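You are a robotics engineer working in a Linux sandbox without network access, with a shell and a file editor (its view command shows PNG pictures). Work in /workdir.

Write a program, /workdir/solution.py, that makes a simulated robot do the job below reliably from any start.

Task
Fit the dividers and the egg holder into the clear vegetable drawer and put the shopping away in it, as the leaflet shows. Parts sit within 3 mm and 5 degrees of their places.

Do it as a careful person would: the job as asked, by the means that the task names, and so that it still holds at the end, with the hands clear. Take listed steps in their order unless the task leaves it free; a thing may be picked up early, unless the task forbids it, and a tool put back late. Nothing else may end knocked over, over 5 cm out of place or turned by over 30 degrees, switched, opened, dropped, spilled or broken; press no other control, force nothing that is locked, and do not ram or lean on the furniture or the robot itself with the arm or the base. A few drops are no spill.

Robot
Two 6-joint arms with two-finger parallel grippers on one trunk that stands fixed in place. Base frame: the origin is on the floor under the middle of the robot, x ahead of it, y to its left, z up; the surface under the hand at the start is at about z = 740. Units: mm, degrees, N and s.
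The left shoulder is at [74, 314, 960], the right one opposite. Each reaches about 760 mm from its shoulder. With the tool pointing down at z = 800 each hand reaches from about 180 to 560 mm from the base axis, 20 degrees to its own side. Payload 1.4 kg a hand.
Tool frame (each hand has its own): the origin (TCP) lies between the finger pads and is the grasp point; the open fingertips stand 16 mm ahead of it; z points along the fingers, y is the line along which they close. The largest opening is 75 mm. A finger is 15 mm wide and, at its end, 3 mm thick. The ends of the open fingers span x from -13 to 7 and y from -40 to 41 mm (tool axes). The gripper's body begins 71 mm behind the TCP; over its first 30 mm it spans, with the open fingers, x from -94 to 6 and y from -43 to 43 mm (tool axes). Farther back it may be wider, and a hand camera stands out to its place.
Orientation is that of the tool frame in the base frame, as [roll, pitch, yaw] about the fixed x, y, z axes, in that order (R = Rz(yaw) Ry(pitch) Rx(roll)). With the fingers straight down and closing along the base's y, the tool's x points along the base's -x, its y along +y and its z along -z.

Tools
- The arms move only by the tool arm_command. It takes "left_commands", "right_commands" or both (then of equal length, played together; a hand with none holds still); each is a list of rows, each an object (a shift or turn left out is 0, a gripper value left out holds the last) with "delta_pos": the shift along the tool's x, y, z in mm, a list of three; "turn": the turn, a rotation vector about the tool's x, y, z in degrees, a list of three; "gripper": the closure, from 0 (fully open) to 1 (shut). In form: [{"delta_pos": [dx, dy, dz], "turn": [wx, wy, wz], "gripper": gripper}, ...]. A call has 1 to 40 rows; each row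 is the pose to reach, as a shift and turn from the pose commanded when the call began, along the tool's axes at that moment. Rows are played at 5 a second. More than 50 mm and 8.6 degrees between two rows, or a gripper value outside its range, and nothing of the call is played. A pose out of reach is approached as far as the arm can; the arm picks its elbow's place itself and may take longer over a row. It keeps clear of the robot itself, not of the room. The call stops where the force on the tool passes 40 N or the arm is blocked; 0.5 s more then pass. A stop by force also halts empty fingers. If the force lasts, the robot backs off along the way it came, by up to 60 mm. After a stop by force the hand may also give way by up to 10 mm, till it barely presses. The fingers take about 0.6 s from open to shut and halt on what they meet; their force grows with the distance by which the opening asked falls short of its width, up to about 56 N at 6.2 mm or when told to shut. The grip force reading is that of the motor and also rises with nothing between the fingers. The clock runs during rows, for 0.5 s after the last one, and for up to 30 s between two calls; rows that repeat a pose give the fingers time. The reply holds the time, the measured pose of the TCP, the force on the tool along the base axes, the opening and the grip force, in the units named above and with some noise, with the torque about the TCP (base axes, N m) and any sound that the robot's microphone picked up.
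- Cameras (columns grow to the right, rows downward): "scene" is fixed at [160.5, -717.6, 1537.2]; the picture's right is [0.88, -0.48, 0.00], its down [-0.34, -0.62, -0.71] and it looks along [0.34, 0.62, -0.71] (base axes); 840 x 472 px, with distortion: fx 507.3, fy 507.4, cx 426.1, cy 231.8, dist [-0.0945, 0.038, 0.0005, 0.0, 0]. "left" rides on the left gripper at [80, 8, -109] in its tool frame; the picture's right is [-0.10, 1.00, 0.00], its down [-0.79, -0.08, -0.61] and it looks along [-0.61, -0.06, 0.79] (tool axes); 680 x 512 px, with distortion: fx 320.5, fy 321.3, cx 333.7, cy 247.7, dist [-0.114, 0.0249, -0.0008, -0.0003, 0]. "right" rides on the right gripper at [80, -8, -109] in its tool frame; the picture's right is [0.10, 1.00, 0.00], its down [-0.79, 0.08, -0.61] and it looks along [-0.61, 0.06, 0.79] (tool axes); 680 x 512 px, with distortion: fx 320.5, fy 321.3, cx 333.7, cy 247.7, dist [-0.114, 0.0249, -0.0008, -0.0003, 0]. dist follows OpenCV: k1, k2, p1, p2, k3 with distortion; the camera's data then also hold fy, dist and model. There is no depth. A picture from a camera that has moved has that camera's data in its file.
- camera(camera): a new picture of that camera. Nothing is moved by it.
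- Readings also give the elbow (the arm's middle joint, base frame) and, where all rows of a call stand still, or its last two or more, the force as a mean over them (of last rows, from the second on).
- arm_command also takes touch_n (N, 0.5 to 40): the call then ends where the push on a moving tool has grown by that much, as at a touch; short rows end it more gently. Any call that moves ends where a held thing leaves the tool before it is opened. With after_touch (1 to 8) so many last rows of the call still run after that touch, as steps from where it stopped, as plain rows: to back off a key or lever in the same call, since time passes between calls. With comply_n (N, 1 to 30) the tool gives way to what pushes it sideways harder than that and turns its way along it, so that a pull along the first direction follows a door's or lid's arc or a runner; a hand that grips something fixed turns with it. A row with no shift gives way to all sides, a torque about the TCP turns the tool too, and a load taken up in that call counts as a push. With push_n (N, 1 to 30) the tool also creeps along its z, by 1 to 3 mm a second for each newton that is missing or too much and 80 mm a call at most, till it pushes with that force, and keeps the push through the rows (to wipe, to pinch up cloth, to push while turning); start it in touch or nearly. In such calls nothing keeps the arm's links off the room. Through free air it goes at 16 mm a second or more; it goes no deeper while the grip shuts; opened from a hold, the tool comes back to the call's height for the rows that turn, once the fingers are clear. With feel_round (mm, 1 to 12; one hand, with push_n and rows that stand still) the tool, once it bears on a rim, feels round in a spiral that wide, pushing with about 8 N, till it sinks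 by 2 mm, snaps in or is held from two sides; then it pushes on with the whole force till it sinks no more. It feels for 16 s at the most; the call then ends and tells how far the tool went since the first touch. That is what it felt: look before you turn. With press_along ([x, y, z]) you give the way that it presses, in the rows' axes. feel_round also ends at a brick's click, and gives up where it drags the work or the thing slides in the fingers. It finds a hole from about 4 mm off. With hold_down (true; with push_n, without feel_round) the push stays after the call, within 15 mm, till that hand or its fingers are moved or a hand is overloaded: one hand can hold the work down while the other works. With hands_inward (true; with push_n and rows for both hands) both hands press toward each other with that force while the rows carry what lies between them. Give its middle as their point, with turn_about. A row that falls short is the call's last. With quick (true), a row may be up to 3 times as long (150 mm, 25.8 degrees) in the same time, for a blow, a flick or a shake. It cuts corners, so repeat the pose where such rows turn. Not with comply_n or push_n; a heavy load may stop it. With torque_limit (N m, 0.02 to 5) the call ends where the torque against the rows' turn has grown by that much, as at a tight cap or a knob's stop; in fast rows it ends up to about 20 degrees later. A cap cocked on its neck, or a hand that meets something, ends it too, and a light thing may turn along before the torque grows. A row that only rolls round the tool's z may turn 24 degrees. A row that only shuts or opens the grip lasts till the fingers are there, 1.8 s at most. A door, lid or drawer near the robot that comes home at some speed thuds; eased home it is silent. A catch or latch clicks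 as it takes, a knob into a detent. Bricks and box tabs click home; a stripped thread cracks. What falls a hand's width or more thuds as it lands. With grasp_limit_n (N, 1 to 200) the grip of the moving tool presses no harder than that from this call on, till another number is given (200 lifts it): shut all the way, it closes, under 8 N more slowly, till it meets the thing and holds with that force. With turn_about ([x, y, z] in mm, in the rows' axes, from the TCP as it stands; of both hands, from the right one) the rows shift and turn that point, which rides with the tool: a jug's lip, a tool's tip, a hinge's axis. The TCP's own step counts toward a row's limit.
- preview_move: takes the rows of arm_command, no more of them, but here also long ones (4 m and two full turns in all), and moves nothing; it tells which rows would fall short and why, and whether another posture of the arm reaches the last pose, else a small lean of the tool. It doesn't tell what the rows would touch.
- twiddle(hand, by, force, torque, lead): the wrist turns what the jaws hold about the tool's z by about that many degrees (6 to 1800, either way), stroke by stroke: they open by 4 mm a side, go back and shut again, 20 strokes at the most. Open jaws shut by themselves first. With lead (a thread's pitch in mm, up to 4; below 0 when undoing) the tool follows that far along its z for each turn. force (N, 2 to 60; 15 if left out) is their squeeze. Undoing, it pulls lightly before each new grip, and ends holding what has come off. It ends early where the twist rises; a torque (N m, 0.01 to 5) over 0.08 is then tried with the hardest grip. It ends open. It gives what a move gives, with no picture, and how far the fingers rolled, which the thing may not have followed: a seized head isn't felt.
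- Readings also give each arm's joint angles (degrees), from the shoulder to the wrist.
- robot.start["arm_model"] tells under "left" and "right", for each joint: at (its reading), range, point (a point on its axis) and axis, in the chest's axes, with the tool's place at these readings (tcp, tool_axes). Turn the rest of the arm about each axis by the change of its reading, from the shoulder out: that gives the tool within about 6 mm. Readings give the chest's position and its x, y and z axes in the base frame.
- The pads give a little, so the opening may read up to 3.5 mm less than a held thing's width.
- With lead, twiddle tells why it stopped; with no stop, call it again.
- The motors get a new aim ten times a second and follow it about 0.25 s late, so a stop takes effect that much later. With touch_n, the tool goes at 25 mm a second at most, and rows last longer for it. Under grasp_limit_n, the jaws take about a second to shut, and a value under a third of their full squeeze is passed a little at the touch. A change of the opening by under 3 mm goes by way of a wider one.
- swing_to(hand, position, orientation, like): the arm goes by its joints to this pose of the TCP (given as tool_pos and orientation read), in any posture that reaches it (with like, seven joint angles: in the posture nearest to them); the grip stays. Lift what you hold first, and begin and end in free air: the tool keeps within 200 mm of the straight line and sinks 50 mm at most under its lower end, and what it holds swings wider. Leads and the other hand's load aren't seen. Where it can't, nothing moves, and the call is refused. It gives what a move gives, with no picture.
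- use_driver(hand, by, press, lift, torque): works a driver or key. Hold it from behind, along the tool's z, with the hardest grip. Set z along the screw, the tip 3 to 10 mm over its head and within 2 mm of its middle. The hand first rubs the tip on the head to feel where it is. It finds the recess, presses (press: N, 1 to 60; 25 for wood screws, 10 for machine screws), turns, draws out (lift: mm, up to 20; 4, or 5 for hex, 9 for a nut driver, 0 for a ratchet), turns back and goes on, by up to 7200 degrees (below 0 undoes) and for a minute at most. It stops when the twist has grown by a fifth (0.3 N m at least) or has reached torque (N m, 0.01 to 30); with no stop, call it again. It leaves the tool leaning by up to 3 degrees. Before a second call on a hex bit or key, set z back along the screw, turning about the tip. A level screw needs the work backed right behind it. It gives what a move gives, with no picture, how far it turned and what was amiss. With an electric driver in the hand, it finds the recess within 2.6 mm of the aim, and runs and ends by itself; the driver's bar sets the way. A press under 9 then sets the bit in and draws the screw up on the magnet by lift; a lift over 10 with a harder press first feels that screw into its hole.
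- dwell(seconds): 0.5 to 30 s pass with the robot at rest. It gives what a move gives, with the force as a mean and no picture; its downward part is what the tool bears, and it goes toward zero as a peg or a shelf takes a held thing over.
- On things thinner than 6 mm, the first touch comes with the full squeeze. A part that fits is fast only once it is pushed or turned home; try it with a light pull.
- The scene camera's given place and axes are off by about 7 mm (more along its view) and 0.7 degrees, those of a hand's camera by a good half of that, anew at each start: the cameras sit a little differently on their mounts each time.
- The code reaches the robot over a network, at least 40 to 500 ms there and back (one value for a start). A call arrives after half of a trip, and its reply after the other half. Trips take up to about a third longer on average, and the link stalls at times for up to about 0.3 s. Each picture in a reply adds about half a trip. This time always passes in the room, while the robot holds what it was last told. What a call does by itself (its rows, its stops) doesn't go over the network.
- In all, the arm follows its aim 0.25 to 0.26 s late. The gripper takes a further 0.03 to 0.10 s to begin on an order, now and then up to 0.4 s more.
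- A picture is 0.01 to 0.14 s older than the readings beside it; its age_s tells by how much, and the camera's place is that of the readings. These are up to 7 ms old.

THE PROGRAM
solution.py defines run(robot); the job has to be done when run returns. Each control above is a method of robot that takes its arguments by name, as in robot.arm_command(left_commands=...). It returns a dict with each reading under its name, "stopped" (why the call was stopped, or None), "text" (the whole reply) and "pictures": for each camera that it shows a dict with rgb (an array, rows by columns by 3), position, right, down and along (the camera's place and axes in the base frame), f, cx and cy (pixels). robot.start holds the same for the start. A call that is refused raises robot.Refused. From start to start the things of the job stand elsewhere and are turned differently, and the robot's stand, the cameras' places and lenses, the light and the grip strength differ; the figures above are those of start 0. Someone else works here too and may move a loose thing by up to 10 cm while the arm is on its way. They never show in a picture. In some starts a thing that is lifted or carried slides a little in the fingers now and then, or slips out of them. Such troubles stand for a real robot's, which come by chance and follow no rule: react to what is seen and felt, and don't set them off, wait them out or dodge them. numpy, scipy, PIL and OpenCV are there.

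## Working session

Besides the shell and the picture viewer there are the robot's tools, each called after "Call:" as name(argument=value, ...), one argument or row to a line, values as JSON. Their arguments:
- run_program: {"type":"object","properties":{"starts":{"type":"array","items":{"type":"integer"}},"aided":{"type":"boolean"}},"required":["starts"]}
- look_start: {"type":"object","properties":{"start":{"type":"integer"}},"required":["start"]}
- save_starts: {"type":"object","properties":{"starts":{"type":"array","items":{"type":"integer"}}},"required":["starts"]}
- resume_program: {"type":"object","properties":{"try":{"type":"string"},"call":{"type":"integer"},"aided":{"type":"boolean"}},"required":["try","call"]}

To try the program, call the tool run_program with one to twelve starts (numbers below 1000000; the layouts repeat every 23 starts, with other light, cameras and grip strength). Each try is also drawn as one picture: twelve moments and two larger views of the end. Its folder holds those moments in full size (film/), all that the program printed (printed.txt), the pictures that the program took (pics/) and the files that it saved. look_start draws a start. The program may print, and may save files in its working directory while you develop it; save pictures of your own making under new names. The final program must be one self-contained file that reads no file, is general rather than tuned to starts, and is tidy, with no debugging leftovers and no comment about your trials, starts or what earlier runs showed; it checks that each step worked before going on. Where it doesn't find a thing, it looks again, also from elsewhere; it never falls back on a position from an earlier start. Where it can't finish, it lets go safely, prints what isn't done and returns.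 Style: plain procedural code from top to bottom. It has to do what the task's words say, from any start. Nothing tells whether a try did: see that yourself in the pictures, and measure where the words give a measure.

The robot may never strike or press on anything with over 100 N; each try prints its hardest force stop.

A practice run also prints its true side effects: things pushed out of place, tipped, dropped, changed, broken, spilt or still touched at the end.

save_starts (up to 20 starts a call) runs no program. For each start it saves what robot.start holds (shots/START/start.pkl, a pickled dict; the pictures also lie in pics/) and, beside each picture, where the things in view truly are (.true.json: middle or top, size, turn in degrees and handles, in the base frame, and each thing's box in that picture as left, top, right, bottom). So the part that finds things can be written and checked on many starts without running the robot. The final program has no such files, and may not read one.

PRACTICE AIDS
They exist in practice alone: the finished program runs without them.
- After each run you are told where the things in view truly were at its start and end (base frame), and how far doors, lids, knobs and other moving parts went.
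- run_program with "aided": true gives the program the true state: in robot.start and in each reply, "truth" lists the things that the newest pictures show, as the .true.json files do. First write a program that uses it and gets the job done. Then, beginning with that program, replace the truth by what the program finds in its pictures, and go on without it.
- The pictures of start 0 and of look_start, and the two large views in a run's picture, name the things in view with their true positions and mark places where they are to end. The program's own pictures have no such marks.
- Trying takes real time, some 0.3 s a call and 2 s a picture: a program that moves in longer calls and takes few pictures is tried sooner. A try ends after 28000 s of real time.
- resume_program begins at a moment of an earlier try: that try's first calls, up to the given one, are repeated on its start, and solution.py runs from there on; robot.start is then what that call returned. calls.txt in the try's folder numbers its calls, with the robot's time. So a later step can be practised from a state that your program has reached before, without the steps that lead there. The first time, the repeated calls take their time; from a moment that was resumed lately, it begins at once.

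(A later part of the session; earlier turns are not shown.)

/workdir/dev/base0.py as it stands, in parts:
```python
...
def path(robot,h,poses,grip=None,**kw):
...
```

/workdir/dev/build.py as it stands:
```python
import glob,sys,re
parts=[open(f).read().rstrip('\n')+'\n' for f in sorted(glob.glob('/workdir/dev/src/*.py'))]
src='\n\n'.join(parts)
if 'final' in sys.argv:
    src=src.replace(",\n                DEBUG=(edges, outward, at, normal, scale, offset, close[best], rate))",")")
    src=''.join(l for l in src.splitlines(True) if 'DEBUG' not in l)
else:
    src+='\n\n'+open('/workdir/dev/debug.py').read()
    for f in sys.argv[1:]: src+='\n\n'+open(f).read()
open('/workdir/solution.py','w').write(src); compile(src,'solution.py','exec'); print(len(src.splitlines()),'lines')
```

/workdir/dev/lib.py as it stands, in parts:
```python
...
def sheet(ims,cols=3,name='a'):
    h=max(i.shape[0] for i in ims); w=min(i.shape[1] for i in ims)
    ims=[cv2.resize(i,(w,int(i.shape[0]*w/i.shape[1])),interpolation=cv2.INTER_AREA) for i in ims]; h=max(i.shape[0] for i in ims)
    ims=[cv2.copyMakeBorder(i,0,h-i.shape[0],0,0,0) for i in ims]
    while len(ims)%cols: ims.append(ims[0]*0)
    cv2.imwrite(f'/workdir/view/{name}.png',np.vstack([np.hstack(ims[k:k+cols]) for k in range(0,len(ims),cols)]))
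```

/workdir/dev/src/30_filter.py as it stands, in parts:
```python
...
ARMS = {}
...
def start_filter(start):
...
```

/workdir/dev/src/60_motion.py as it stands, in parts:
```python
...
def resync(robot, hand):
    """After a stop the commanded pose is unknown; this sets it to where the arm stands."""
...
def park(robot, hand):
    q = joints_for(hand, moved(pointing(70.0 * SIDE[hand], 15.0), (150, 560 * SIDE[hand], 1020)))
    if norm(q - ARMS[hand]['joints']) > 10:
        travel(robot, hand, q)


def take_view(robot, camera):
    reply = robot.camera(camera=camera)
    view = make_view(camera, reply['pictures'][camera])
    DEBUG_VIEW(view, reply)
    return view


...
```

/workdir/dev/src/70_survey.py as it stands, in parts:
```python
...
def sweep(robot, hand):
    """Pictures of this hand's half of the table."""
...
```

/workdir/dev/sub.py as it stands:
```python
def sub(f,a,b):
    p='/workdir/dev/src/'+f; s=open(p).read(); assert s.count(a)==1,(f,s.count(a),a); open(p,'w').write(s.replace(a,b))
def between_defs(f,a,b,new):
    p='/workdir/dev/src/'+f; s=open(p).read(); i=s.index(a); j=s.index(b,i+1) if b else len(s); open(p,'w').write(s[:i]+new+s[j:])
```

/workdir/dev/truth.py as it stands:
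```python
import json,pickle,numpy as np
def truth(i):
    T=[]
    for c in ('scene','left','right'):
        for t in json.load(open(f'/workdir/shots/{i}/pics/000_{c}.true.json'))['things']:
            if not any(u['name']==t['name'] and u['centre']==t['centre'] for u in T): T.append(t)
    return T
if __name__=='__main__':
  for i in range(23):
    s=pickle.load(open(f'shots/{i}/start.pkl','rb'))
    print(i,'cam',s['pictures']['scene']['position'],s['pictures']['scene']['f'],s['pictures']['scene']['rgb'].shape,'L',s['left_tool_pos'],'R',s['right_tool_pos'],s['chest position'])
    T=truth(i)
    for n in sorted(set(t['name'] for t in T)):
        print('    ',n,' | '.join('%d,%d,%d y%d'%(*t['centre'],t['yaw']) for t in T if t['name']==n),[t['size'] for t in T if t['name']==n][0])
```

Call:
run_program(
  starts=[0,2,3,4,5,6,7,9],
  aided=true,
)

```text
start 0: the program ran to its end; ended at 1065 s after 596 calls; force stops 0; side effects: none; picture: runs/016_start0/film.png
truly, at the start (base frame, mm): vegetable drawer middle [522.0, 68.0, 782.0], turned -90.0 degrees; long divider middle [355.0, 47.0, 780.0], turned -89.0 degrees; cross divider middle [311.0, 181.0, 780.0], turned -89.0 degrees; cross divider middle [314.0, -89.0, 780.0], turned -89.0 degrees; short divider middle [313.0, 46.0, 780.0], turned -89.0 degrees; egg holder middle [443.0, 421.0, 765.0], turned 0.0 degrees; brown egg middle [546.0, 316.0, 779.0], turned -90.0 degrees; brown egg middle [545.0, 382.0, 779.0], turned -90.0 degrees; brown egg middle [589.0, 547.0, 768.0], turned 158.0 degrees; brown egg middle [708.0, 357.0, 768.0], turned 96.0 degrees; brown egg middle [717.0, 465.0, 768.0], turned -116.0 degrees; brown egg middle [511.0, 534.0, 768.0], turned -73.0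 degrees; mandarin middle [682.0, -177.0, 760.0], turned -107.0 degrees; mandarin middle [713.0, -300.0, 760.0], turned -121.0 degrees; mandarin middle [571.0, -192.0, 760.0], turned 54.0 degrees; mandarin middle [617.0, -324.0, 760.0], turned 144.0 degrees
truly, at the end (base frame, mm): vegetable drawer middle [522.0, 69.0, 782.0], turned -90.0 degrees; long divider middle [570.0, 69.0, 779.0], turned -90.0 degrees; cross divider middle [489.0, 131.0, 779.0], turned 0.0 degrees; cross divider middle [489.0, 7.0, 779.0], turned 0.0 degrees; short divider middle [608.0, 16.0, 779.0], turned -1.0 degrees; egg holder middle [489.0, 194.0, 769.0], turned -90.0 degrees; brown egg middle [489.0, 221.0, 781.0], turned 75.0 degrees; brown egg middle [489.0, 167.0, 783.0], turned 89.0 degrees; brown egg middle [442.0, 221.0, 781.0], turned -105.0 degrees; brown egg middle [535.0, 166.0, 782.0], turned 74.0 degrees; brown egg middle [535.0, 221.0, 782.0], turned -114.0 degrees; brown egg middle [441.0, 167.0, 783.0], turned 176.0 degrees; mandarin middle [713.0, -150.0, 760.0], turned -79.0 degrees; mandarin middle [529.0, 98.0, 764.0], turned -60.0 degrees; mandarin middle [528.0, 41.0, 764.0], turned 55.0 degrees; mandarin middle [455.0, 98.0, 764.0], turned -106.0 degrees
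setback: the right arm stopped: stopped in row 2 (right hand): the held thing left the tool; the commanded pose is now the measured one
again: out of reach for the right arm
again: out of reach for the right arm
setback: out of reach for the right arm
setback: the mandarin 3 is not where it was
setback: the fingers did not close on the mandarin 3
setback: the right arm stopped: stopped in row 4 (right hand): the held thing left the tool; the commanded pose is now the measured one
setback: the fingers did not close on the mandarin 3
setback: the right arm stopped: stopped in row 4 (right hand): the held thing left the tool; the commanded pose is now the measured one
not done: mandarin
setback: the rice cake 2 is not where it was
setback: the fingers did not close on the bottle 1
setback: the fingers did not close on the bottle 2
setback: the fingers did not close on the bottle 1
setback: the fingers did not close on the bottle 2
setback: the fingers did not close on the bottle 1
not done: bottle
Traceback (most recent call last):
  File "solution.py", line 1910, in run
    _run(robot)
    ~~~~^^^^^^^
  File "solution.py", line 1876, in run
    park(robot, hand)
    ~~~~^^^^^^^^^^^^^
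  File "solution.py", line 1495, in park
    travel(robot, hand, q)
    ~~~~~~^^^^^^^^^^^^^^^^
  File "solution.py", line 1442, in travel
    follow(robot, hand, path, 28 if ARMS[hand]['holds'] else 40)
    ~~~~~~^^^^^^^^^^^^^^^^^^^^^^^^^^^^^^^^^^^^^^^^^^^^^^^^^^^^^^
  File "solution.py", line 1432, in follow
    play(robot, hand, tools[start:start + 24])
    ~~~~^^^^^^^^^^^^^^^^^^^^^^^^^^^^^^^^^^^^^^
  File "solution.py", line 1410, in play
    raise Setback('the %s arm stopped: %s' % (hand, reply['stopped']))
<run_path>.Setback: the right arm stopped: stopped in row 9 (right hand): the held thing left the tool; the commanded pose is now the measured one

cpu 75 s, calls 459, views 131

start 2: the program ran to its end; ended at 1012 s after 593 calls; force stops 0; side effects: vd drink is still touched; picture: runs/016_start2/film.png
truly, at the start (base frame, mm): vegetable drawer middle [522.0, -77.0, 782.0], turned -92.0 degrees; long divider middle [355.0, -100.0, 780.0], turned -90.0 degrees; cross divider middle [313.0, 35.0, 780.0], turned -90.0 degrees; cross divider middle [313.0, -235.0, 780.0], turned -90.0 degrees; short divider middle [313.0, -100.0, 780.0], turned -90.0 degrees; egg holder middle [425.0, 209.0, 765.0], turned -1.0 degrees; brown egg middle [552.0, 174.0, 779.0], turned -90.0 degrees; brown egg middle [400.0, 363.0, 768.0], turned 54.0 degrees; brown egg middle [585.0, 399.0, 768.0], turned -164.0 degrees; brown egg middle [695.0, 201.0, 768.0], turned 64.0 degrees; brown egg middle [694.0, 109.0, 768.0], turned 80.0 degrees; brown egg middle [508.0, 380.0, 768.0], turned 82.0 degrees; mandarin middle [738.0, -346.0, 760.0], turned -151.0 degrees; mandarin middle [733.0, -466.0, 760.0], turned 142.0 degrees; mandarin middle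 [500.0, -388.0, 760.0], turned 89.0 degrees; mandarin middle [575.0, -404.0, 760.0], turned -94.0 degrees
truly, at the end (base frame, mm): vegetable drawer middle [523.0, -77.0, 782.0], turned -92.0 degrees; long divider middle [571.0, -78.0, 779.0], turned -92.0 degrees; cross divider middle [489.0, -138.0, 779.0], turned 178.0 degrees; cross divider middle [492.0, -13.0, 779.0], turned 178.0 degrees; short divider middle [609.0, -131.0, 779.0], turned 178.0 degrees; egg holder middle [494.0, 49.0, 769.0], turned 88.0 degrees; brown egg middle [495.0, 76.0, 781.0], turned -167.0 degrees; brown egg middle [493.0, 23.0, 782.0], turned -47.0 degrees; brown egg middle [538.0, 21.0, 782.0], turned 158.0 degrees; brown egg middle [541.0, 75.0, 783.0], turned 91.0 degrees; brown egg middle [694.0, 109.0, 768.0], turned 80.0 degrees; brown egg middle [446.0, 24.0, 781.0], turned -17.0 degrees; mandarin middle [525.0, -55.0, 765.0], turned -85.0 degrees; mandarin middle [451.0, -104.0, 764.0], turned 89.0 degrees; mandarin middle [453.0, -45.0, 764.0], turned 177.0 degrees; mandarin middle [524.0, -107.0, 764.0], turned -78.0 degrees
setback: the egg holder is not where it was
setback: no way to take the egg 2 was found
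setback: no way to take the egg 2 was found
setback: no way to take the egg 2 was found
setback: no way to take the egg 2 was found
setback: no way to take the egg 2 was found
setback: no way to take the egg 2 was found
setback: no way to take the egg 2 was found
setback: the egg 2 is not found or does not stay
setback: the egg 2 is not found or does not stay
not done: egg
setback: the fingers did not close on the mandarin 4
again: the bottle 1 does not go down
again: there is no room to put the bottle 1 down
setback: there is no room to put the bottle 1 down
setback: the fingers did not close on the bottle 2
setback: the fingers did not close on the bottle 2
setback: the fingers did not close on the bottle 2
setback: the fingers did not close on the bottle 2
not done: bottle
cpu 80 s, calls 454, views 137

start 3: the program ran to its end; ended at 959 s after 552 calls; force stops 0; side effects: none; picture: runs/016_start3/film.png
truly, at the start (base frame, mm): vegetable drawer middle [483.0, -40.0, 782.0], turned -96.0 degrees; long divider middle [302.0, -85.0, 780.0], turned -93.0 degrees; cross divider middle [267.0, 52.0, 780.0], turned -93.0 degrees; cross divider middle [253.0, -218.0, 780.0], turned -93.0 degrees; short divider middle [260.0, -83.0, 780.0], turned -93.0 degrees; egg holder middle [391.0, 335.0, 765.0], turned 0.0 degrees; brown egg middle [512.0, 215.0, 779.0], turned -86.0 degrees; brown egg middle [516.0, 455.0, 768.0], turned -122.0 degrees; brown egg middle [601.0, 429.0, 768.0], turned -114.0 degrees; brown egg middle [664.0, 268.0, 768.0], turned -64.0 degrees; brown egg middle [574.0, 285.0, 779.0], turned -86.0 degrees; brown egg middle [569.0, 351.0, 779.0], turned -86.0 degrees; mandarin middle [477.0, -460.0, 760.0],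 turned 173.0 degrees; mandarin middle [562.0, -384.0, 760.0], turned -30.0 degrees; mandarin middle [414.0, -310.0, 760.0], turned -156.0 degrees; mandarin middle [258.0, -350.0, 760.0], turned 106.0 degrees
truly, at the end (base frame, mm): vegetable drawer middle [483.0, -39.0, 782.0], turned -96.0 degrees; long divider middle [532.0, -43.0, 779.0], turned -96.0 degrees; cross divider middle [444.0, -97.0, 779.0], turned 175.0 degrees; cross divider middle [458.0, 27.0, 779.0], turned 175.0 degrees; short divider middle [564.0, -98.0, 779.0], turned 174.0 degrees; egg holder middle [464.0, 87.0, 769.0], turned -96.0 degrees; brown egg middle [467.0, 115.0, 781.0], turned -81.0 degrees; brown egg middle [420.0, 120.0, 783.0], turned -69.0 degrees; brown egg middle [506.0, 56.0, 782.0], turned 163.0 degrees; brown egg middle [513.0, 108.0, 782.0], turned -23.0 degrees; brown egg middle [461.0, 61.0, 781.0], turned -172.0 degrees; brown egg middle [414.0, 66.0, 781.0], turned 159.0 degrees; mandarin middle [482.0, -67.0, 764.0], turned -153.0 degrees; mandarin middle [489.0, -8.0, 764.0], turned 34.0 degrees; mandarin middle [419.0, -5.0, 764.0], turned -111.0 degrees; mandarin middle [406.0, -58.0, 764.0], turned -179.0 degrees
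setback: the fingers did not close on the bottle 1
setback: the fingers did not close on the bottle 1
setback: the fingers did not close on the bottle 1
setback: the fingers did not close on the bottle 1
setback: the fingers did not close on the bottle 1
not done: bottle
Traceback (most recent call last):
  File "solution.py", line 1910, in run
    _run(robot)
    ~~~~^^^^^^^
  File "solution.py", line 1876, in run
    park(robot, hand)
    ~~~~^^^^^^^^^^^^^
  File "solution.py", line 1495, in park
    travel(robot, hand, q)
    ~~~~~~^^^^^^^^^^^^^^^^
  File "solution.py", line 1442, in travel
    follow(robot, hand, path, 28 if ARMS[hand]['holds'] else 40)
    ~~~~~~^^^^^^^^^^^^^^^^^^^^^^^^^^^^^^^^^^^^^^^^^^^^^^^^^^^^^^
  File "solution.py", line 1432, in follow
    play(robot, hand, tools[start:start + 24])
    ~~~~^^^^^^^^^^^^^^^^^^^^^^^^^^^^^^^^^^^^^^
  File "solution.py", line 1410, in play
    raise Setback('the %s arm stopped: %s' % (hand, reply['stopped']))
<run_path>.Setback: the right arm stopped: stopped in row 6 (right hand): the held thing left the tool; the commanded pose is now the measured one

cpu 71 s, calls 420, views 129

start 4: the program did not end by itself; ended at 61 s after 39 calls; force stops 0; side effects: none; picture: runs/016_start4/film.png
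truly, at the start (base frame, mm): vegetable drawer middle [520.0, 64.0, 782.0], turned -84.0 degrees; long divider middle [318.0, 34.0, 780.0], turned -96.0 degrees; cross divider middle [292.0, 173.0, 780.0], turned -96.0 degrees; cross divider middle [261.0, -96.0, 780.0], turned -96.0 degrees; short divider middle [276.0, 39.0, 780.0], turned -96.0 degrees; egg holder middle [390.0, 363.0, 765.0], turned -9.0 degrees; brown egg middle [425.0, 534.0, 768.0], turned 97.0 degrees; brown egg middle [502.0, 390.0, 779.0], turned -90.0 degrees; brown egg middle [617.0, 537.0, 768.0], turned 118.0 degrees; brown egg middle [568.0, 324.0, 779.0], turned -90.0 degrees; brown egg middle [642.0, 400.0, 768.0], turned -24.0 degrees; brown egg middle [642.0, 316.0, 768.0], turned 66.0 degrees; mandarin middle [548.0, -191.0, 760.0], turned -88.0 degrees; mandarin middle [607.0, -265.0, 760.0], turned 104.0 degrees; mandarin middle [490.0, -269.0, 760.0], turned -12.0 degrees; mandarin middle [720.0, -327.0, 760.0], turned -37.0 degrees
truly, at the end (base frame, mm): vegetable drawer middle [520.0, 64.0, 782.0], turned -84.0 degrees; long divider middle [318.0, 34.0, 780.0], turned -96.0 degrees; cross divider middle [292.0, 173.0, 780.0], turned -96.0 degrees; cross divider middle [261.0, -96.0, 780.0], turned -96.0 degrees; short divider middle [276.0, 39.0, 780.0], turned -96.0 degrees; egg holder middle [390.0, 363.0, 765.0], turned -9.0 degrees; brown egg middle [425.0, 534.0, 768.0], turned 97.0 degrees; brown egg middle [502.0, 390.0, 779.0], turned -90.0 degrees; brown egg middle [617.0, 537.0, 768.0], turned 118.0 degrees; brown egg middle [568.0, 324.0, 779.0], turned -90.0 degrees; brown egg middle [642.0, 400.0, 768.0], turned -24.0 degrees; brown egg middle [642.0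, 316.0, 768.0], turned 66.0 degrees; mandarin middle [548.0, -191.0, 760.0], turned -88.0 degrees; mandarin middle [607.0, -265.0, 760.0], turned 104.0 degrees; mandarin middle [490.0, -269.0, 760.0], turned -12.0 degrees; mandarin middle [720.0, -327.0, 760.0], turned -37.0 degrees

start 5: the program did not end by itself; ended at 60 s after 39 calls; force stops 0; side effects: none; picture: runs/016_start5/film.png
truly, at the start (base frame, mm): vegetable drawer middle [517.0, -48.0, 782.0], turned -89.0 degrees; long divider middle [345.0, -77.0, 780.0], turned -91.0 degrees; cross divider middle [305.0, 58.0, 780.0], turned -91.0 degrees; cross divider middle [301.0, -212.0, 780.0], turned -91.0 degrees; short divider middle [303.0, -77.0, 780.0], turned -91.0 degrees; egg holder middle [437.0, 309.0, 765.0], turned 1.0 degrees; brown egg middle [565.0, 432.0, 768.0], turned -108.0 degrees; brown egg middle [548.0, 274.0, 779.0], turned -94.0 degrees; brown egg middle [425.0, 422.0, 768.0], turned 178.0 degrees; brown egg middle [609.0, 204.0, 779.0], turned -94.0 degrees; brown egg middle [614.0, 269.0, 779.0], turned -94.0 degrees; brown egg middle [707.0, 355.0, 768.0], turned 133.0 degrees; mandarin middle [421.0, -463.0, 760.0], turned -141.0 degrees; mandarin middle [613.0, -449.0, 760.0], turned 13.0 degrees; mandarin middle [520.0, -564.0, 760.0], turned -79.0 degrees; mandarin middle [353.0, -349.0, 760.0], turned -93.0 degrees
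truly, at the end (base frame, mm): vegetable drawer middle [517.0, -48.0, 782.0], turned -89.0 degrees; long divider middle [345.0, -77.0, 780.0], turned -91.0 degrees; cross divider middle [305.0, 58.0, 780.0], turned -91.0 degrees; cross divider middle [301.0, -212.0, 780.0], turned -91.0 degrees; short divider middle [303.0, -77.0, 780.0], turned -91.0 degrees; egg holder middle [437.0, 309.0, 765.0], turned 1.0 degrees; brown egg middle [565.0, 432.0, 768.0], turned -108.0 degrees; brown egg middle [548.0, 274.0, 779.0], turned -94.0 degrees; brown egg middle [425.0, 422.0, 768.0], turned 178.0 degrees; brown egg middle [609.0, 204.0, 779.0], turned -94.0 degrees; brown egg middle [614.0, 269.0, 779.0], turned -94.0 degrees; brown egg middle [707.0, 355.0, 768.0], turned 133.0 degrees; mandarin middle [421.0, -463.0, 760.0], turned -141.0 degrees; mandarin middle [613.0, -449.0, 760.0], turned 13.0 degrees; mandarin middle [520.0, -564.0, 760.0], turned -79.0 degrees; mandarin middle [353.0, -349.0, 760.0], turned -93.0 degrees

start 6: the program crashed; ended at 321 s after 177 calls; force stops 0; side effects: none; picture: runs/016_start6/film.png
truly, at the start (base frame, mm): vegetable drawer middle [533.0, -149.0, 782.0], turned -97.0 degrees; long divider middle [343.0, -134.0, 780.0], turned -87.0 degrees; cross divider middle [294.0, -1.0, 780.0], turned -87.0 degrees; cross divider middle [308.0, -271.0, 780.0], turned -87.0 degrees; short divider middle [301.0, -136.0, 780.0], turned -87.0 degrees; egg holder middle [447.0, 271.0, 765.0], turned 179.0 degrees; brown egg middle [693.0, 111.0, 768.0], turned -49.0 degrees; brown egg middle [552.0, 190.0, 779.0], turned -90.0 degrees; brown egg middle [552.0, 256.0, 779.0], turned -90.0 degrees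; brown egg middle [714.0, 254.0, 768.0], turned 41.0 degrees; brown egg middle [474.0, 122.0, 768.0], turned 109.0 degrees; brown egg middle [584.0, 337.0, 768.0], turned -93.0 degrees; mandarin middle [556.0, -413.0, 760.0], turned 156.0 degrees; mandarin middle [764.0, -542.0, 760.0], turned -168.0 degrees; mandarin middle [505.0, -610.0, 760.0], turned -74.0 degrees; mandarin middle [642.0, -653.0, 760.0], turned -161.0 degrees
truly, at the end (base frame, mm): vegetable drawer middle [533.0, -149.0, 782.0], turned -97.0 degrees; long divider middle [580.0, -157.0, 779.0], turned -97.0 degrees; cross divider middle [492.0, -207.0, 779.0], turned 172.0 degrees; cross divider middle [509.0, -83.0, 779.0], turned 172.0 degrees; short divider middle [613.0, -212.0, 779.0], turned 174.0 degrees; brown egg middle [693.0, 111.0, 768.0], turned -49.0 degrees; brown egg middle [552.0, 190.0, 779.0], turned -90.0 degrees; brown egg middle [714.0, 254.0, 768.0], turned 41.0 degrees; brown egg middle [474.0, 122.0, 768.0], turned 109.0 degrees; mandarin middle [556.0, -413.0, 760.0], turned 156.0 degrees; mandarin middle [764.0, -542.0, 760.0], turned -168.0 degrees; mandarin middle [505.0, -610.0, 760.0], turned -74.0 degrees; mandarin middle [642.0, -653.0, 760.0], turned -161.0 degrees; small rice cake pack middle [386.0, -468.0, 758.0], turned -56.0 degrees; yoghurt drink bottle middle [559.0, -495.0, 776.0], turned -40.0 degrees; small rice cake pack middle [356.0, -645.0, 758.0], turned -11.0 degrees
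Traceback (most recent call last):
  File "solution.py", line 1910, in run
    _run(robot)
    ~~~~^^^^^^^
  File "solution.py", line 1871, in run
    if not put_all_away(robot, names):
           ~~~~~~~~~~~~^^^^^^^^^^^^^^
  File "solution.py", line 1846, in put_all_away
    name = min(left, key=lambda name: THINGS[name].get('moves', 0))
  File "solution.py", line 1846, in <lambda>
    name = min(left, key=lambda name: THINGS[name].get('moves', 0))
                                      ~~~~~~^^^^^^
KeyError: 'egg holder'

Traceback (most recent call last):
  File "solution.py", line 1913, in run
    DEBUG_END()
    ~~~~~~~~~^^
  File "solution.py", line 1903, in DEBUG_END
    DEBUG('END', {n: in_place(n) for n in THINGS if sort_of(n) in GRIPS and not in_place(n)}, {n: np.round(np.r_[relative(n, 'drawer')[:3, 3], heading(relative(n, 'drawer')), slant(where(n))], 1).tolist() for n in THINGS if sort_of(n) in GRIPS})
                                                                                ~~~~~~~~^^^
  File "solution.py", line 1319, in in_place
    pose = relative(name, parent)
  File "solution.py", line 1288, in relative
    return inverse(where(parent)) @ where(name)
                   ~~~~~^^^^^^^^
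  File "solution.py", line 576, in where
    return locate(name)[0]
           ~~~~~~^^^^^^
  File "solution.py", line 567, in locate
    thing = THINGS[name]
            ~~~~~~^^^^^^
KeyError: 'egg holder'

start 7: the program crashed; ended at 251 s after 164 calls; force stops 0; side effects: vd long is still touched; picture: runs/016_start7/film.png
truly, at the start (base frame, mm): vegetable drawer middle [504.0, -177.0, 782.0], turned -92.0 degrees; long divider middle [323.0, -132.0, 780.0], turned -92.0 degrees; cross divider middle [286.0, 4.0, 780.0], turned -92.0 degrees; cross divider middle [276.0, -266.0, 780.0], turned -92.0 degrees; short divider middle [281.0, -131.0, 780.0], turned -92.0 degrees; egg holder middle [381.0, 191.0, 765.0], turned 5.0 degrees; brown egg middle [502.0, 124.0, 779.0], turned -90.0 degrees; brown egg middle [502.0, 190.0, 779.0], turned -90.0 degrees; brown egg middle [551.0, 355.0, 768.0], turned 151.0 degrees; brown egg middle [568.0, 124.0, 779.0], turned -90.0 degrees; brown egg middle [636.0, 171.0, 768.0], turned -167.0 degrees; brown egg middle [425.0, 314.0, 768.0], turned 175.0 degrees; mandarin middle [478.0, -561.0, 760.0], turned -10.0 degrees; mandarin middle [704.0, -494.0, 760.0], turned -70.0 degrees; mandarin middle [275.0, -639.0, 760.0], turned 53.0 degrees; mandarin middle [500.0, -676.0, 760.0], turned -179.0 degrees
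truly, at the end (base frame, mm): vegetable drawer middle [503.0, -182.0, 782.0], turned -92.0 degrees; long divider middle [152.0, -534.0, 1006.0], turned 106.0 degrees; cross divider middle [284.0, 4.0, 780.0], turned -93.0 degrees; cross divider middle [268.0, -266.0, 780.0], turned -93.0 degrees; short divider middle [277.0, -131.0, 780.0], turned -93.0 degrees; egg holder middle [381.0, 191.0, 765.0], turned 5.0 degrees; brown egg middle [502.0, 124.0, 779.0], turned -90.0 degrees; brown egg middle [502.0, 190.0, 779.0], turned -90.0 degrees; brown egg middle [551.0, 355.0, 768.0], turned 151.0 degrees; brown egg middle [568.0, 124.0, 779.0], turned -90.0 degrees; brown egg middle [636.0, 171.0, 768.0], turned -167.0 degrees; brown egg middle [425.0, 314.0, 768.0], turned 175.0 degrees; mandarin middle [478.0, -561.0, 760.0], turned -10.0 degrees; mandarin middle [704.0, -494.0, 760.0], turned -70.0 degrees; mandarin middle [275.0, -639.0, 760.0], turned 53.0 degrees; mandarin middle [500.0, -676.0, 760.0], turned -179.0 degrees
again: the long divider does not go down
again: the long divider does not go down
setback: the long divider does not go down
setback: the long divider does not go down
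setback: there is no room to put the long divider down
setback: there is no room to put the long divider down
not done: long divider
Traceback (most recent call last):
  File "solution.py", line 1913, in run
    DEBUG_END()
    ~~~~~~~~~^^
  File "solution.py", line 1903, in DEBUG_END
    DEBUG('END', {n: in_place(n) for n in THINGS if sort_of(n) in GRIPS and not in_place(n)}, {n: np.round(np.r_[relative(n, 'drawer')[:3, 3], heading(relative(n, 'drawer')), slant(where(n))], 1).tolist() for n in THINGS if sort_of(n) in GRIPS})
                                                                                ~~~~~~~~^^^
  File "solution.py", line 1319, in in_place
    pose = relative(name, parent)
  File "solution.py", line 1288, in relative
    return inverse(where(parent)) @ where(name)
                   ~~~~~^^^^^^^^
  File "solution.py", line 576, in where
    return locate(name)[0]
           ~~~~~~^^^^^^
  File "solution.py", line 567, in locate
    thing = THINGS[name]
            ~~~~~~^^^^^^
KeyError: 'egg holder'

start 9: the program ran to its end; ended at 62 s after 39 calls; force stops 0; side effects: none; picture: runs/016_start9/film.png
truly, at the start (base frame, mm): vegetable drawer middle [494.0, -106.0, 782.0], turned -98.0 degrees; long divider middle [286.0, -78.0, 780.0], turned -88.0 degrees; cross divider middle [240.0, 55.0, 780.0], turned -88.0 degrees; cross divider middle [247.0, -215.0, 780.0], turned -88.0 degrees; short divider middle [244.0, -80.0, 780.0], turned -88.0 degrees; egg holder middle [383.0, 238.0, 765.0], turned -6.0 degrees; brown egg middle [495.0, 174.0, 779.0], turned -89.0 degrees; brown egg middle [413.0, 387.0, 768.0], turned -115.0 degrees; brown egg middle [493.0, 306.0, 779.0], turned -89.0 degrees; brown egg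 middle [666.0, 223.0, 768.0], turned 118.0 degrees; brown egg middle [619.0, 388.0, 768.0], turned -39.0 degrees; brown egg middle [524.0, 393.0, 768.0], turned 172.0 degrees; mandarin middle [644.0, -358.0, 760.0], turned -96.0 degrees; mandarin middle [698.0, -456.0, 760.0], turned -54.0 degrees; mandarin middle [572.0, -605.0, 760.0], turned -31.0 degrees; mandarin middle [556.0, -438.0, 760.0], turned -144.0 degrees
truly, at the end (base frame, mm): vegetable drawer middle [494.0, -106.0, 782.0], turned -98.0 degrees; long divider middle [286.0, -78.0, 780.0], turned -88.0 degrees; cross divider middle [247.0, -215.0, 780.0], turned -88.0 degrees; egg holder middle [383.0, 238.0, 765.0], turned -6.0 degrees; brown egg middle [495.0, 174.0, 779.0], turned -89.0 degrees; brown egg middle [413.0, 387.0, 768.0], turned -115.0 degrees; brown egg middle [493.0, 306.0, 779.0], turned -89.0 degrees; brown egg middle [666.0, 223.0, 768.0], turned 118.0 degrees; brown egg middle [619.0, 388.0, 768.0], turned -39.0 degrees; brown egg middle [524.0, 393.0, 768.0], turned 172.0 degrees; mandarin middle [644.0, -358.0, 760.0], turned -96.0 degrees; mandarin middle [698.0, -456.0, 760.0], turned -54.0 degrees; mandarin middle [572.0, -605.0, 760.0], turned -31.0 degrees; mandarin middle [556.0, -438.0, 760.0], turned -144.0 degrees; small rice cake pack middle [385.0, -405.0, 758.0], turned -92.0 degrees; yoghurt drink bottle middle [366.0, -539.0, 776.0], turned -84.0 degrees
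Traceback (most recent call last):
  File "solution.py", line 1910, in run
    _run(robot)
    ~~~~^^^^^^^
  File "solution.py", line 1868, in run
    survey(robot)
    ~~~~~~^^^^^^^
  File "solution.py", line 1556, in survey
    find(all_named('egg'), views, np.vstack([free_places(), where('carton') @ shift(*np.array(CARTON_HOLES).T, 11)]))
                                                            ~~~~~^^^^^^^^^^
  File "solution.py", line 576, in where
    return locate(name)[0]
           ~~~~~~^^^^^^
  File "solution.py", line 567, in locate
    thing = THINGS[name]
            ~~~~~~^^^^^^
KeyError: 'carton'

cpu 23 s, calls 20, views 17
```

```bash
cd /workdir; for s in 4 5; do ls runs/016_start$s; cat runs/016_start$s/printed.txt | tail -5; cut -c1-200 runs/016_start$s/debug.txt | tail -8; done; for s in 6 9; do echo $s; grep -v '^  v' runs/016_start$s/debug.txt | head -12 | cut -c1-220; done; free -m
```

```text
calls.txt
debug.txt
film
film.png
pics
printed.txt
solution.py
  v14 r: rigs=0.91/0.4/85 drar=0.69/2.9/65
  v15 r: rigs=0.87/0.5/84 drar=0.71/2.1/92
  v16 r: rigs=0.94/0.3/87
leaflet 0.63(701,21,2) 0.40(721,21,8) 0.39(701,51,2) 0.28(741,33,-10) 0.27(741,9,14)
rack 0.51(326,28,84) 0.52(310,12,85) 0.53(314,60,85) 0.44(318,84,87) 0.43(322,108,88)
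egg holder 0.21(685,160,88) 0.12(665,10,119) 0.21(675,-25,119) 0.19(670,145,96) 0.16(660,105,72)
carton 0.20(290,-690,0) 0.19(325,-690,0) 0.17(340,-710,88) 0.13(360,-710,88) 0.16(260,-690,0)
radish 1 0.54(285,380,-87) 0.35(285,400,-87) 0.38(285,360,-87) 0.22(395,360,32) 0.21(285,420,96)
calls.txt
debug.txt
film
film.png
pics
printed.txt
solution.py
  v14 r: rigs=0.97/0.4/87 drar=0.70/1.3/82
  v15 r: rigs=0.92/0.2/86 drar=0.76/2.1/134
  v16 r: rigs=0.94/0.5/86
leaflet 0.72(705,-104,-2) 0.38(740,-110,12) 0.26(830,-92,-6) 0.26(825,-116,-8) 0.25(810,-92,-10)
rack 0.57(370,-84,87) 0.48(370,-60,87) 0.47(370,-108,87) 0.42(370,-132,88) 0.42(370,-156,88)
egg holder 0.25(690,-170,88) 0.16(690,-190,96) 0.14(690,-150,32) 0.20(695,45,88) 0.18(695,20,88)
carton 0.16(230,315,88) 0.16(230,190,88) 0.14(235,350,88) 0.14(230,295,88) 0.14(230,370,88)
radish 1 0.33(350,265,-80) 0.21(350,245,-96) 0.22(340,225,-87) 0.21(340,290,104) 0.26(260,-365,-96)
6
drawer 0.77(532,-154,-7) 0.52(538,-130,-7) 0.53(538,-106,-7) 0.48(532,-178,-7) 0.47(544,-82,-7)
  strays {'drawer': np.float64(0.68)}
leaflet 0.86(738,-191,0) 0.60(758,-191,4) 0.52(748,-173,-4) 0.45(748,-209,2) 0.29(778,-197,12)
rack 0.88(338,-132,93) 0.67(338,-156,93) 0.59(334,-100,93) 0.61(338,-180,93) 0.54(342,-204,93)
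egg holder 0.24(700,-170,80) 0.26(695,-215,80) 0.24(695,-195,80) 0.26(700,-150,80) 0.21(715,-75,80)
carton 0.69(580,190,88) 0.51(580,125,88) 0.37(545,155,0) 0.31(580,145,88) 0.27(580,165,88)
radish 1 0.47(325,265,-87) 0.58(325,245,-96) 0.28(325,285,88) 0.29(230,375,96) 0.21(825,540,176)
rice cake 1 0.77(350,-645,80) 0.76(380,-470,32) 0.26(330,-635,48) 0.31(355,-625,80) 0.24(825,535,176) 0.24(805,535,176)
bottle 1 0.86(645,-460,0) 0.82(555,-500,0) 0.08(600,-445,0) 0.07(520,-485,0)
mandarin 1 0.84(500,-610,0) 0.81(755,-540,0) 0.82(630,-650,0) 0.79(550,-415,0) 0.75(645,-665,0) 0.48(770,-555,0) 0.18(735,-545,0) 0.14(660,-650,0)
  strays {'cross divider 1': np.float64(0.58)}
egg 1 0.58(690,110,0) 0.79(549,188,89) 0.58(585,340,0) 0.65(470,125,0) 0.73(549,254,89) 0.50(710,255,0) 0.27(690,245,0) 0.27(670,115,0) 0.24(565,335,0) 0.21(730,255,0)
9
drawer 0.38(508,2,-14) 0.29(520,20,-14) 0.24(520,-76,2) 0.22(610,-100,2) 0.29(526,-100,5)
leaflet 0.66(680,-88,4) 0.51(690,-70,4) 0.52(700,-94,10) 0.28(790,-76,-6) 0.29(790,-106,-4)
rack 0.68(282,-68,91) 0.60(282,-92,91) 0.59(282,-44,91) 0.50(282,-116,90) 0.53(282,-20,91)
egg holder 0.21(635,-115,88) 0.20(635,-140,88) 0.18(660,35,88) 0.19(640,-95,88) 0.18(630,-160,88)
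carton 0.29(515,245,96) 0.19(490,215,0) 0.19(280,655,0) 0.19(280,625,0) 0.23(375,660,176)
radish 1 0.49(265,255,-87) 0.26(265,280,-87) 0.19(825,575,-176) 0.38(270,235,-87) 0.20(805,570,176)
rice cake 1 0.58(280,-545,88) 0.47(385,-400,176) 0.28(755,575,176) 0.16(260,-540,56) 0.24(735,570,176) 0.26(280,-525,88)
bottle 1 0.56(365,-535,0) 0.43(735,-350,0) 0.09(685,-350,0) 0.23(345,-535,0)
mandarin 1 0.51(690,-445,0) 0.61(550,-425,0) 0.59(565,-600,0) 0.41(635,-350,0) 0.09(710,-445,0) 0.17(545,-600,0) 0.08(570,-425,0) 0.12(670,-445,0)
  strays {'cross divider 1': np.float64(0.82)}
Traceback (most recent call last):
  File "solution.py", line 1910, in run
               total        used        free      shared  buff/cache   available
Mem:            3984         324        3639          13         241        3660
Swap:              0           0           0
```

```bash
cd /workdir && cat runs/016_start4/pics/008_scene.json; for s in 4 5 9; do head -22 runs/016_start$s/debug.txt | cut -c1-120; done; python3 - <<'EOF'
exec(open('/workdir/dev/lib.py').read())
ims=[cv2.imread(f'runs/016_start{s}/pics/'+os.path.basename(sorted(glob.glob(f'runs/016_start{s}/pics/*_scene.png'))[1])) for s in (4,5,9,7)]
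sheet(ims,2)
EOF
```

```text
drawer 0.71(526,62,7) 0.56(526,86,7) 0.34(508,188,5) 0.54(538,44,10) 0.44(544,74,5)
  vNone s: drar=0.72/2.2/83
  v0 s: drar=0.76/2.2/126
  v1 l: lefs=0.74/0.6/83 drar=0.72/0.9/78
  v2 l: lefs=0.92/0.7/88 drar=0.76/1.7/226
  v3 l: lefs=0.92/0.3/87 drar=0.77/2.9/269
  v4 l: lefs=0.94/0.5/87 drar=0.67/2.3/167
  v5 l: lefs=0.91/0.3/88 drar=0.74/1.2/218
  v6 l: lefs=0.98/0.4/88 drar=0.71/2.3/80
  v7 l: lefs=0.89/0.2/87 drar=0.82/2.2/131
  v8 l: lefs=0.93/0.3/87
  v9 r: rigs=0.86/1.5/84 drar=0.52/1.7/50
  v10 r: rigs=0.81/0.7/87 !drar=0.20/1.3/141
  strays {'drawer': np.float64(0.6)}
  v11 r: rigs=0.95/0.7/87 drar=0.63/4.2/206
  strays {'drawer': np.float64(0.58)}
  v12 r: rigs=0.95/0.6/87 drar=0.67/4.4/228
  v13 r: rigs=0.90/0.5/85 drar=0.77/2.3/215
  strays {'drawer': np.float64(0.39)}
  v14 r: rigs=0.91/0.4/85 drar=0.69/2.9/65
  v15 r: rigs=0.87/0.5/84 drar=0.71/2.1/92
  v16 r: rigs=0.94/0.3/87
drawer 0.36(580,-34,2) 0.30(538,-52,12) 0.30(610,-52,-7) 0.27(562,-46,10) 0.27(544,-16,12)
  vNone s: drar=0.43/1.1/66
  v0 s: !drar=0.30/0.7/130
  strays {'drawer': np.float64(0.56)}
  v1 l: lefs=0.76/0.9/84 drar=0.53/1.8/53
  v2 l: lefs=0.84/0.6/84 !drar=0.41/4.6/173
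  v3 l: lefs=0.95/0.5/84 !drar=0.34/3.4/211
  v4 l: lefs=0.96/0.5/84 !drar=0.39/5.5/229
  v5 l: lefs=0.93/0.3/85 !drar=0.26/3.9/216
  v6 l: lefs=0.93/0.2/86 drar=0.51/3.6/72
  v7 l: lefs=0.86/0.4/86 drar=0.55/1.7/92
  v8 l: lefs=0.93/0.2/84
  strays {'drawer': np.float64(0.58)}
  v9 r: rigs=0.78/2.3/83 drar=0.57/2.0/86
  v10 r: rigs=0.91/1.4/84 drar=0.72/2.7/214
  v11 r: rigs=0.89/0.9/84 drar=0.79/2.5/284
  v12 r: rigs=0.95/0.7/87 drar=0.73/2.3/163
  v13 r: rigs=0.86/0.6/86 drar=0.72/1.5/205
  v14 r: rigs=0.97/0.4/87 drar=0.70/1.3/82
  v15 r: rigs=0.92/0.2/86 drar=0.76/2.1/134
  v16 r: rigs=0.94/0.5/86
leaflet 0.72(705,-104,-2) 0.38(740,-110,12) 0.26(830,-92,-6) 0.26(825,-116,-8) 0.25(810,-92,-10)
drawer 0.38(508,2,-14) 0.29(520,20,-14) 0.24(520,-76,2) 0.22(610,-100,2) 0.29(526,-100,5)
  vNone s: drar=0.46/2.3/152
  v0 s: !drar=0.36/1.9/107
  v1 l: lefs=0.76/2.5/84 !drar=0.18/1.5/65
  v2 l: lefs=0.82/1.3/80 !drar=0.33/1.6/197
  v3 l: lefs=0.93/0.6/79 !drar=0.35/2.2/257
  v4 l: lefs=0.94/0.6/80 !drar=0.33/2.1/180
  v5 l: lefs=0.91/0.5/80 !drar=0.39/2.4/199
  v6 l: lefs=0.97/0.6/80 !drar=0.22/1.2/71
  v7 l: lefs=0.87/0.4/80 !drar=0.24/2.8/110
  v8 l: lefs=0.97/0.5/80
  v9 r: rigs=0.80/2.3/88 !drar=0.33/0.6/65
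  v10 r: rigs=0.91/1.0/86 !drar=0.29/1.2/219
  v11 r: rigs=0.92/0.5/84 !drar=0.32/1.0/263
  v12 r: rigs=0.95/0.4/85 !drar=0.36/1.9/190
  v13 r: rigs=0.88/0.4/85 drar=0.52/1.3/181
  v14 r: rigs=0.95/0.3/84 drar=0.42/0.9/71
  v15 r: rigs=0.92/0.3/85 !drar=0.33/1.2/121
  v16 r: rigs=0.92/0.3/85
leaflet 0.66(680,-88,4) 0.51(690,-70,4) 0.52(700,-94,10) 0.28(790,-76,-6) 0.29(790,-106,-4)
rack 0.68(282,-68,91) 0.60(282,-92,91) 0.59(282,-44,91) 0.50(282,-116,90) 0.53(282,-20,91)
egg holder 0.21(635,-115,88) 0.20(635,-140,88) 0.18(660,35,88) 0.19(640,-95,88) 0.18(630,-160,88)cat: runs/016_start4/pics/008_scene.json: No such file or directory
```

View /workdir/view/a.png

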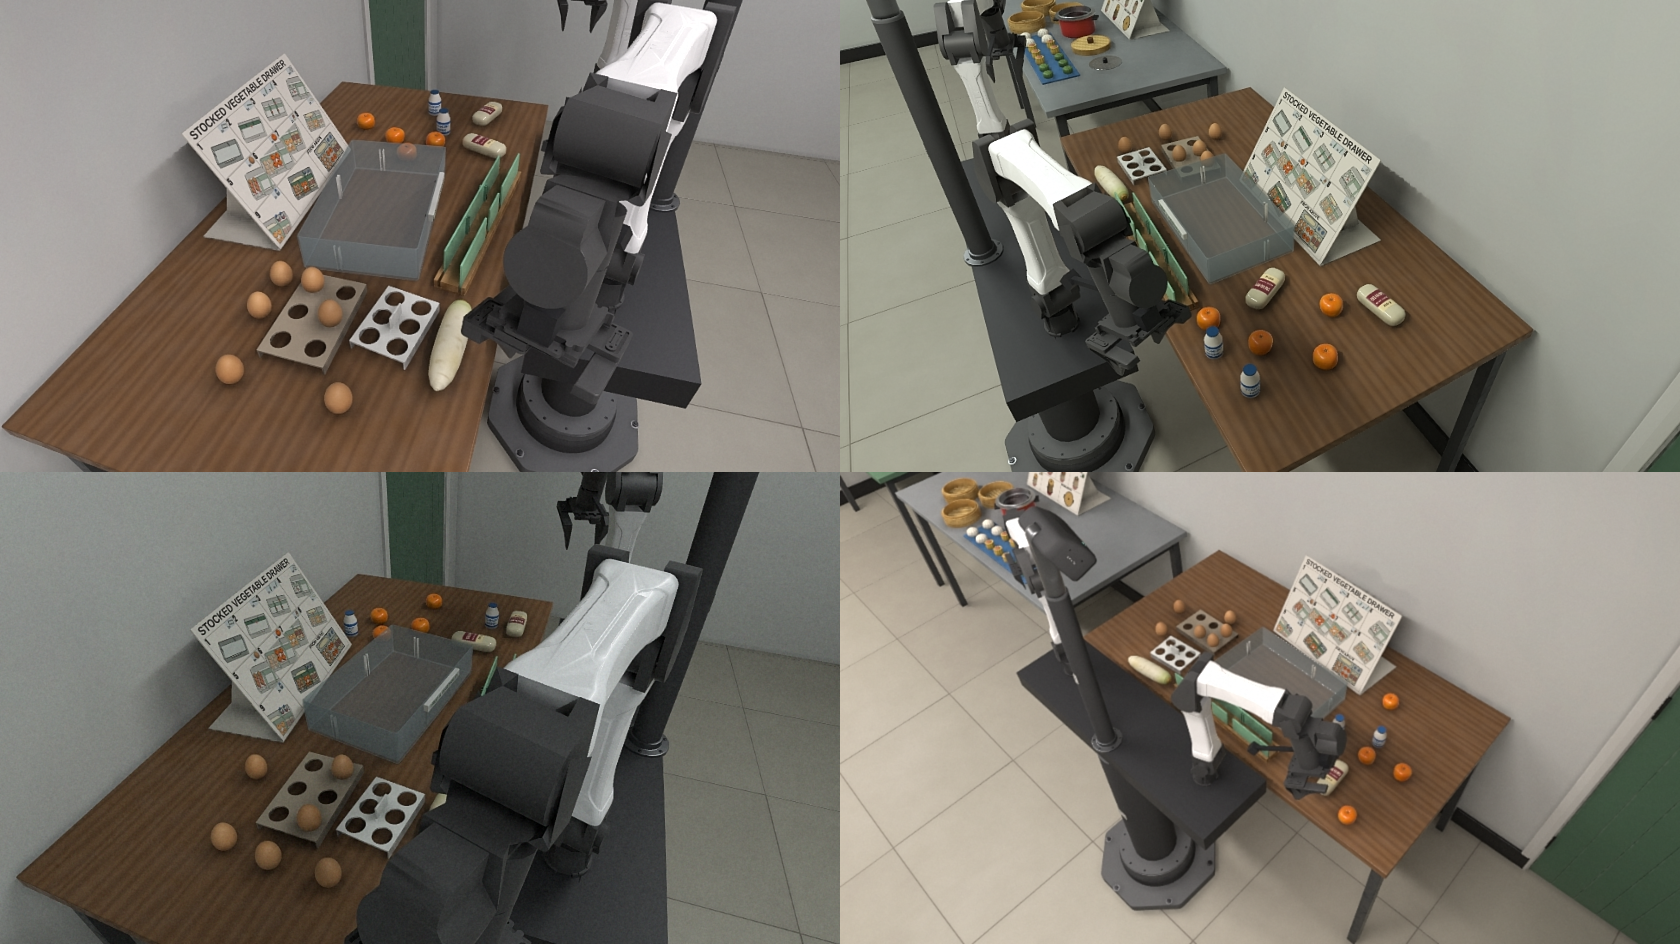

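```bash
cd /workdir && cat > dev/x_sweep.py <<'EOF'
def run(robot):
    start_filter(robot.start)
    for hand in ARMS:
        resync(robot, hand)
    for hand in ARMS:
        park(robot, hand)
    take_view(robot, 'scene')
    sweep(robot, 'left'); sweep(robot, 'right')
    _pickle.dump(_LOG, open('log.pkl', 'wb'))
EOF
python3 dev/build.py dev/x_sweep.py; ls runs/016_start4/pics | head -12 | tr '\n' ' '; cat runs/016_start4/pics/010_left.json | tr -d ' \n'
```

```text
1924 lines
000_left.json 000_left.png 000_right.json 000_right.png 000_scene.json 000_scene.png 006_scene.json 006_scene.png 008_left.json 008_left.png 011_left.json 011_left.png cat: runs/016_start4/pics/010_left.json: No such file or directory
```

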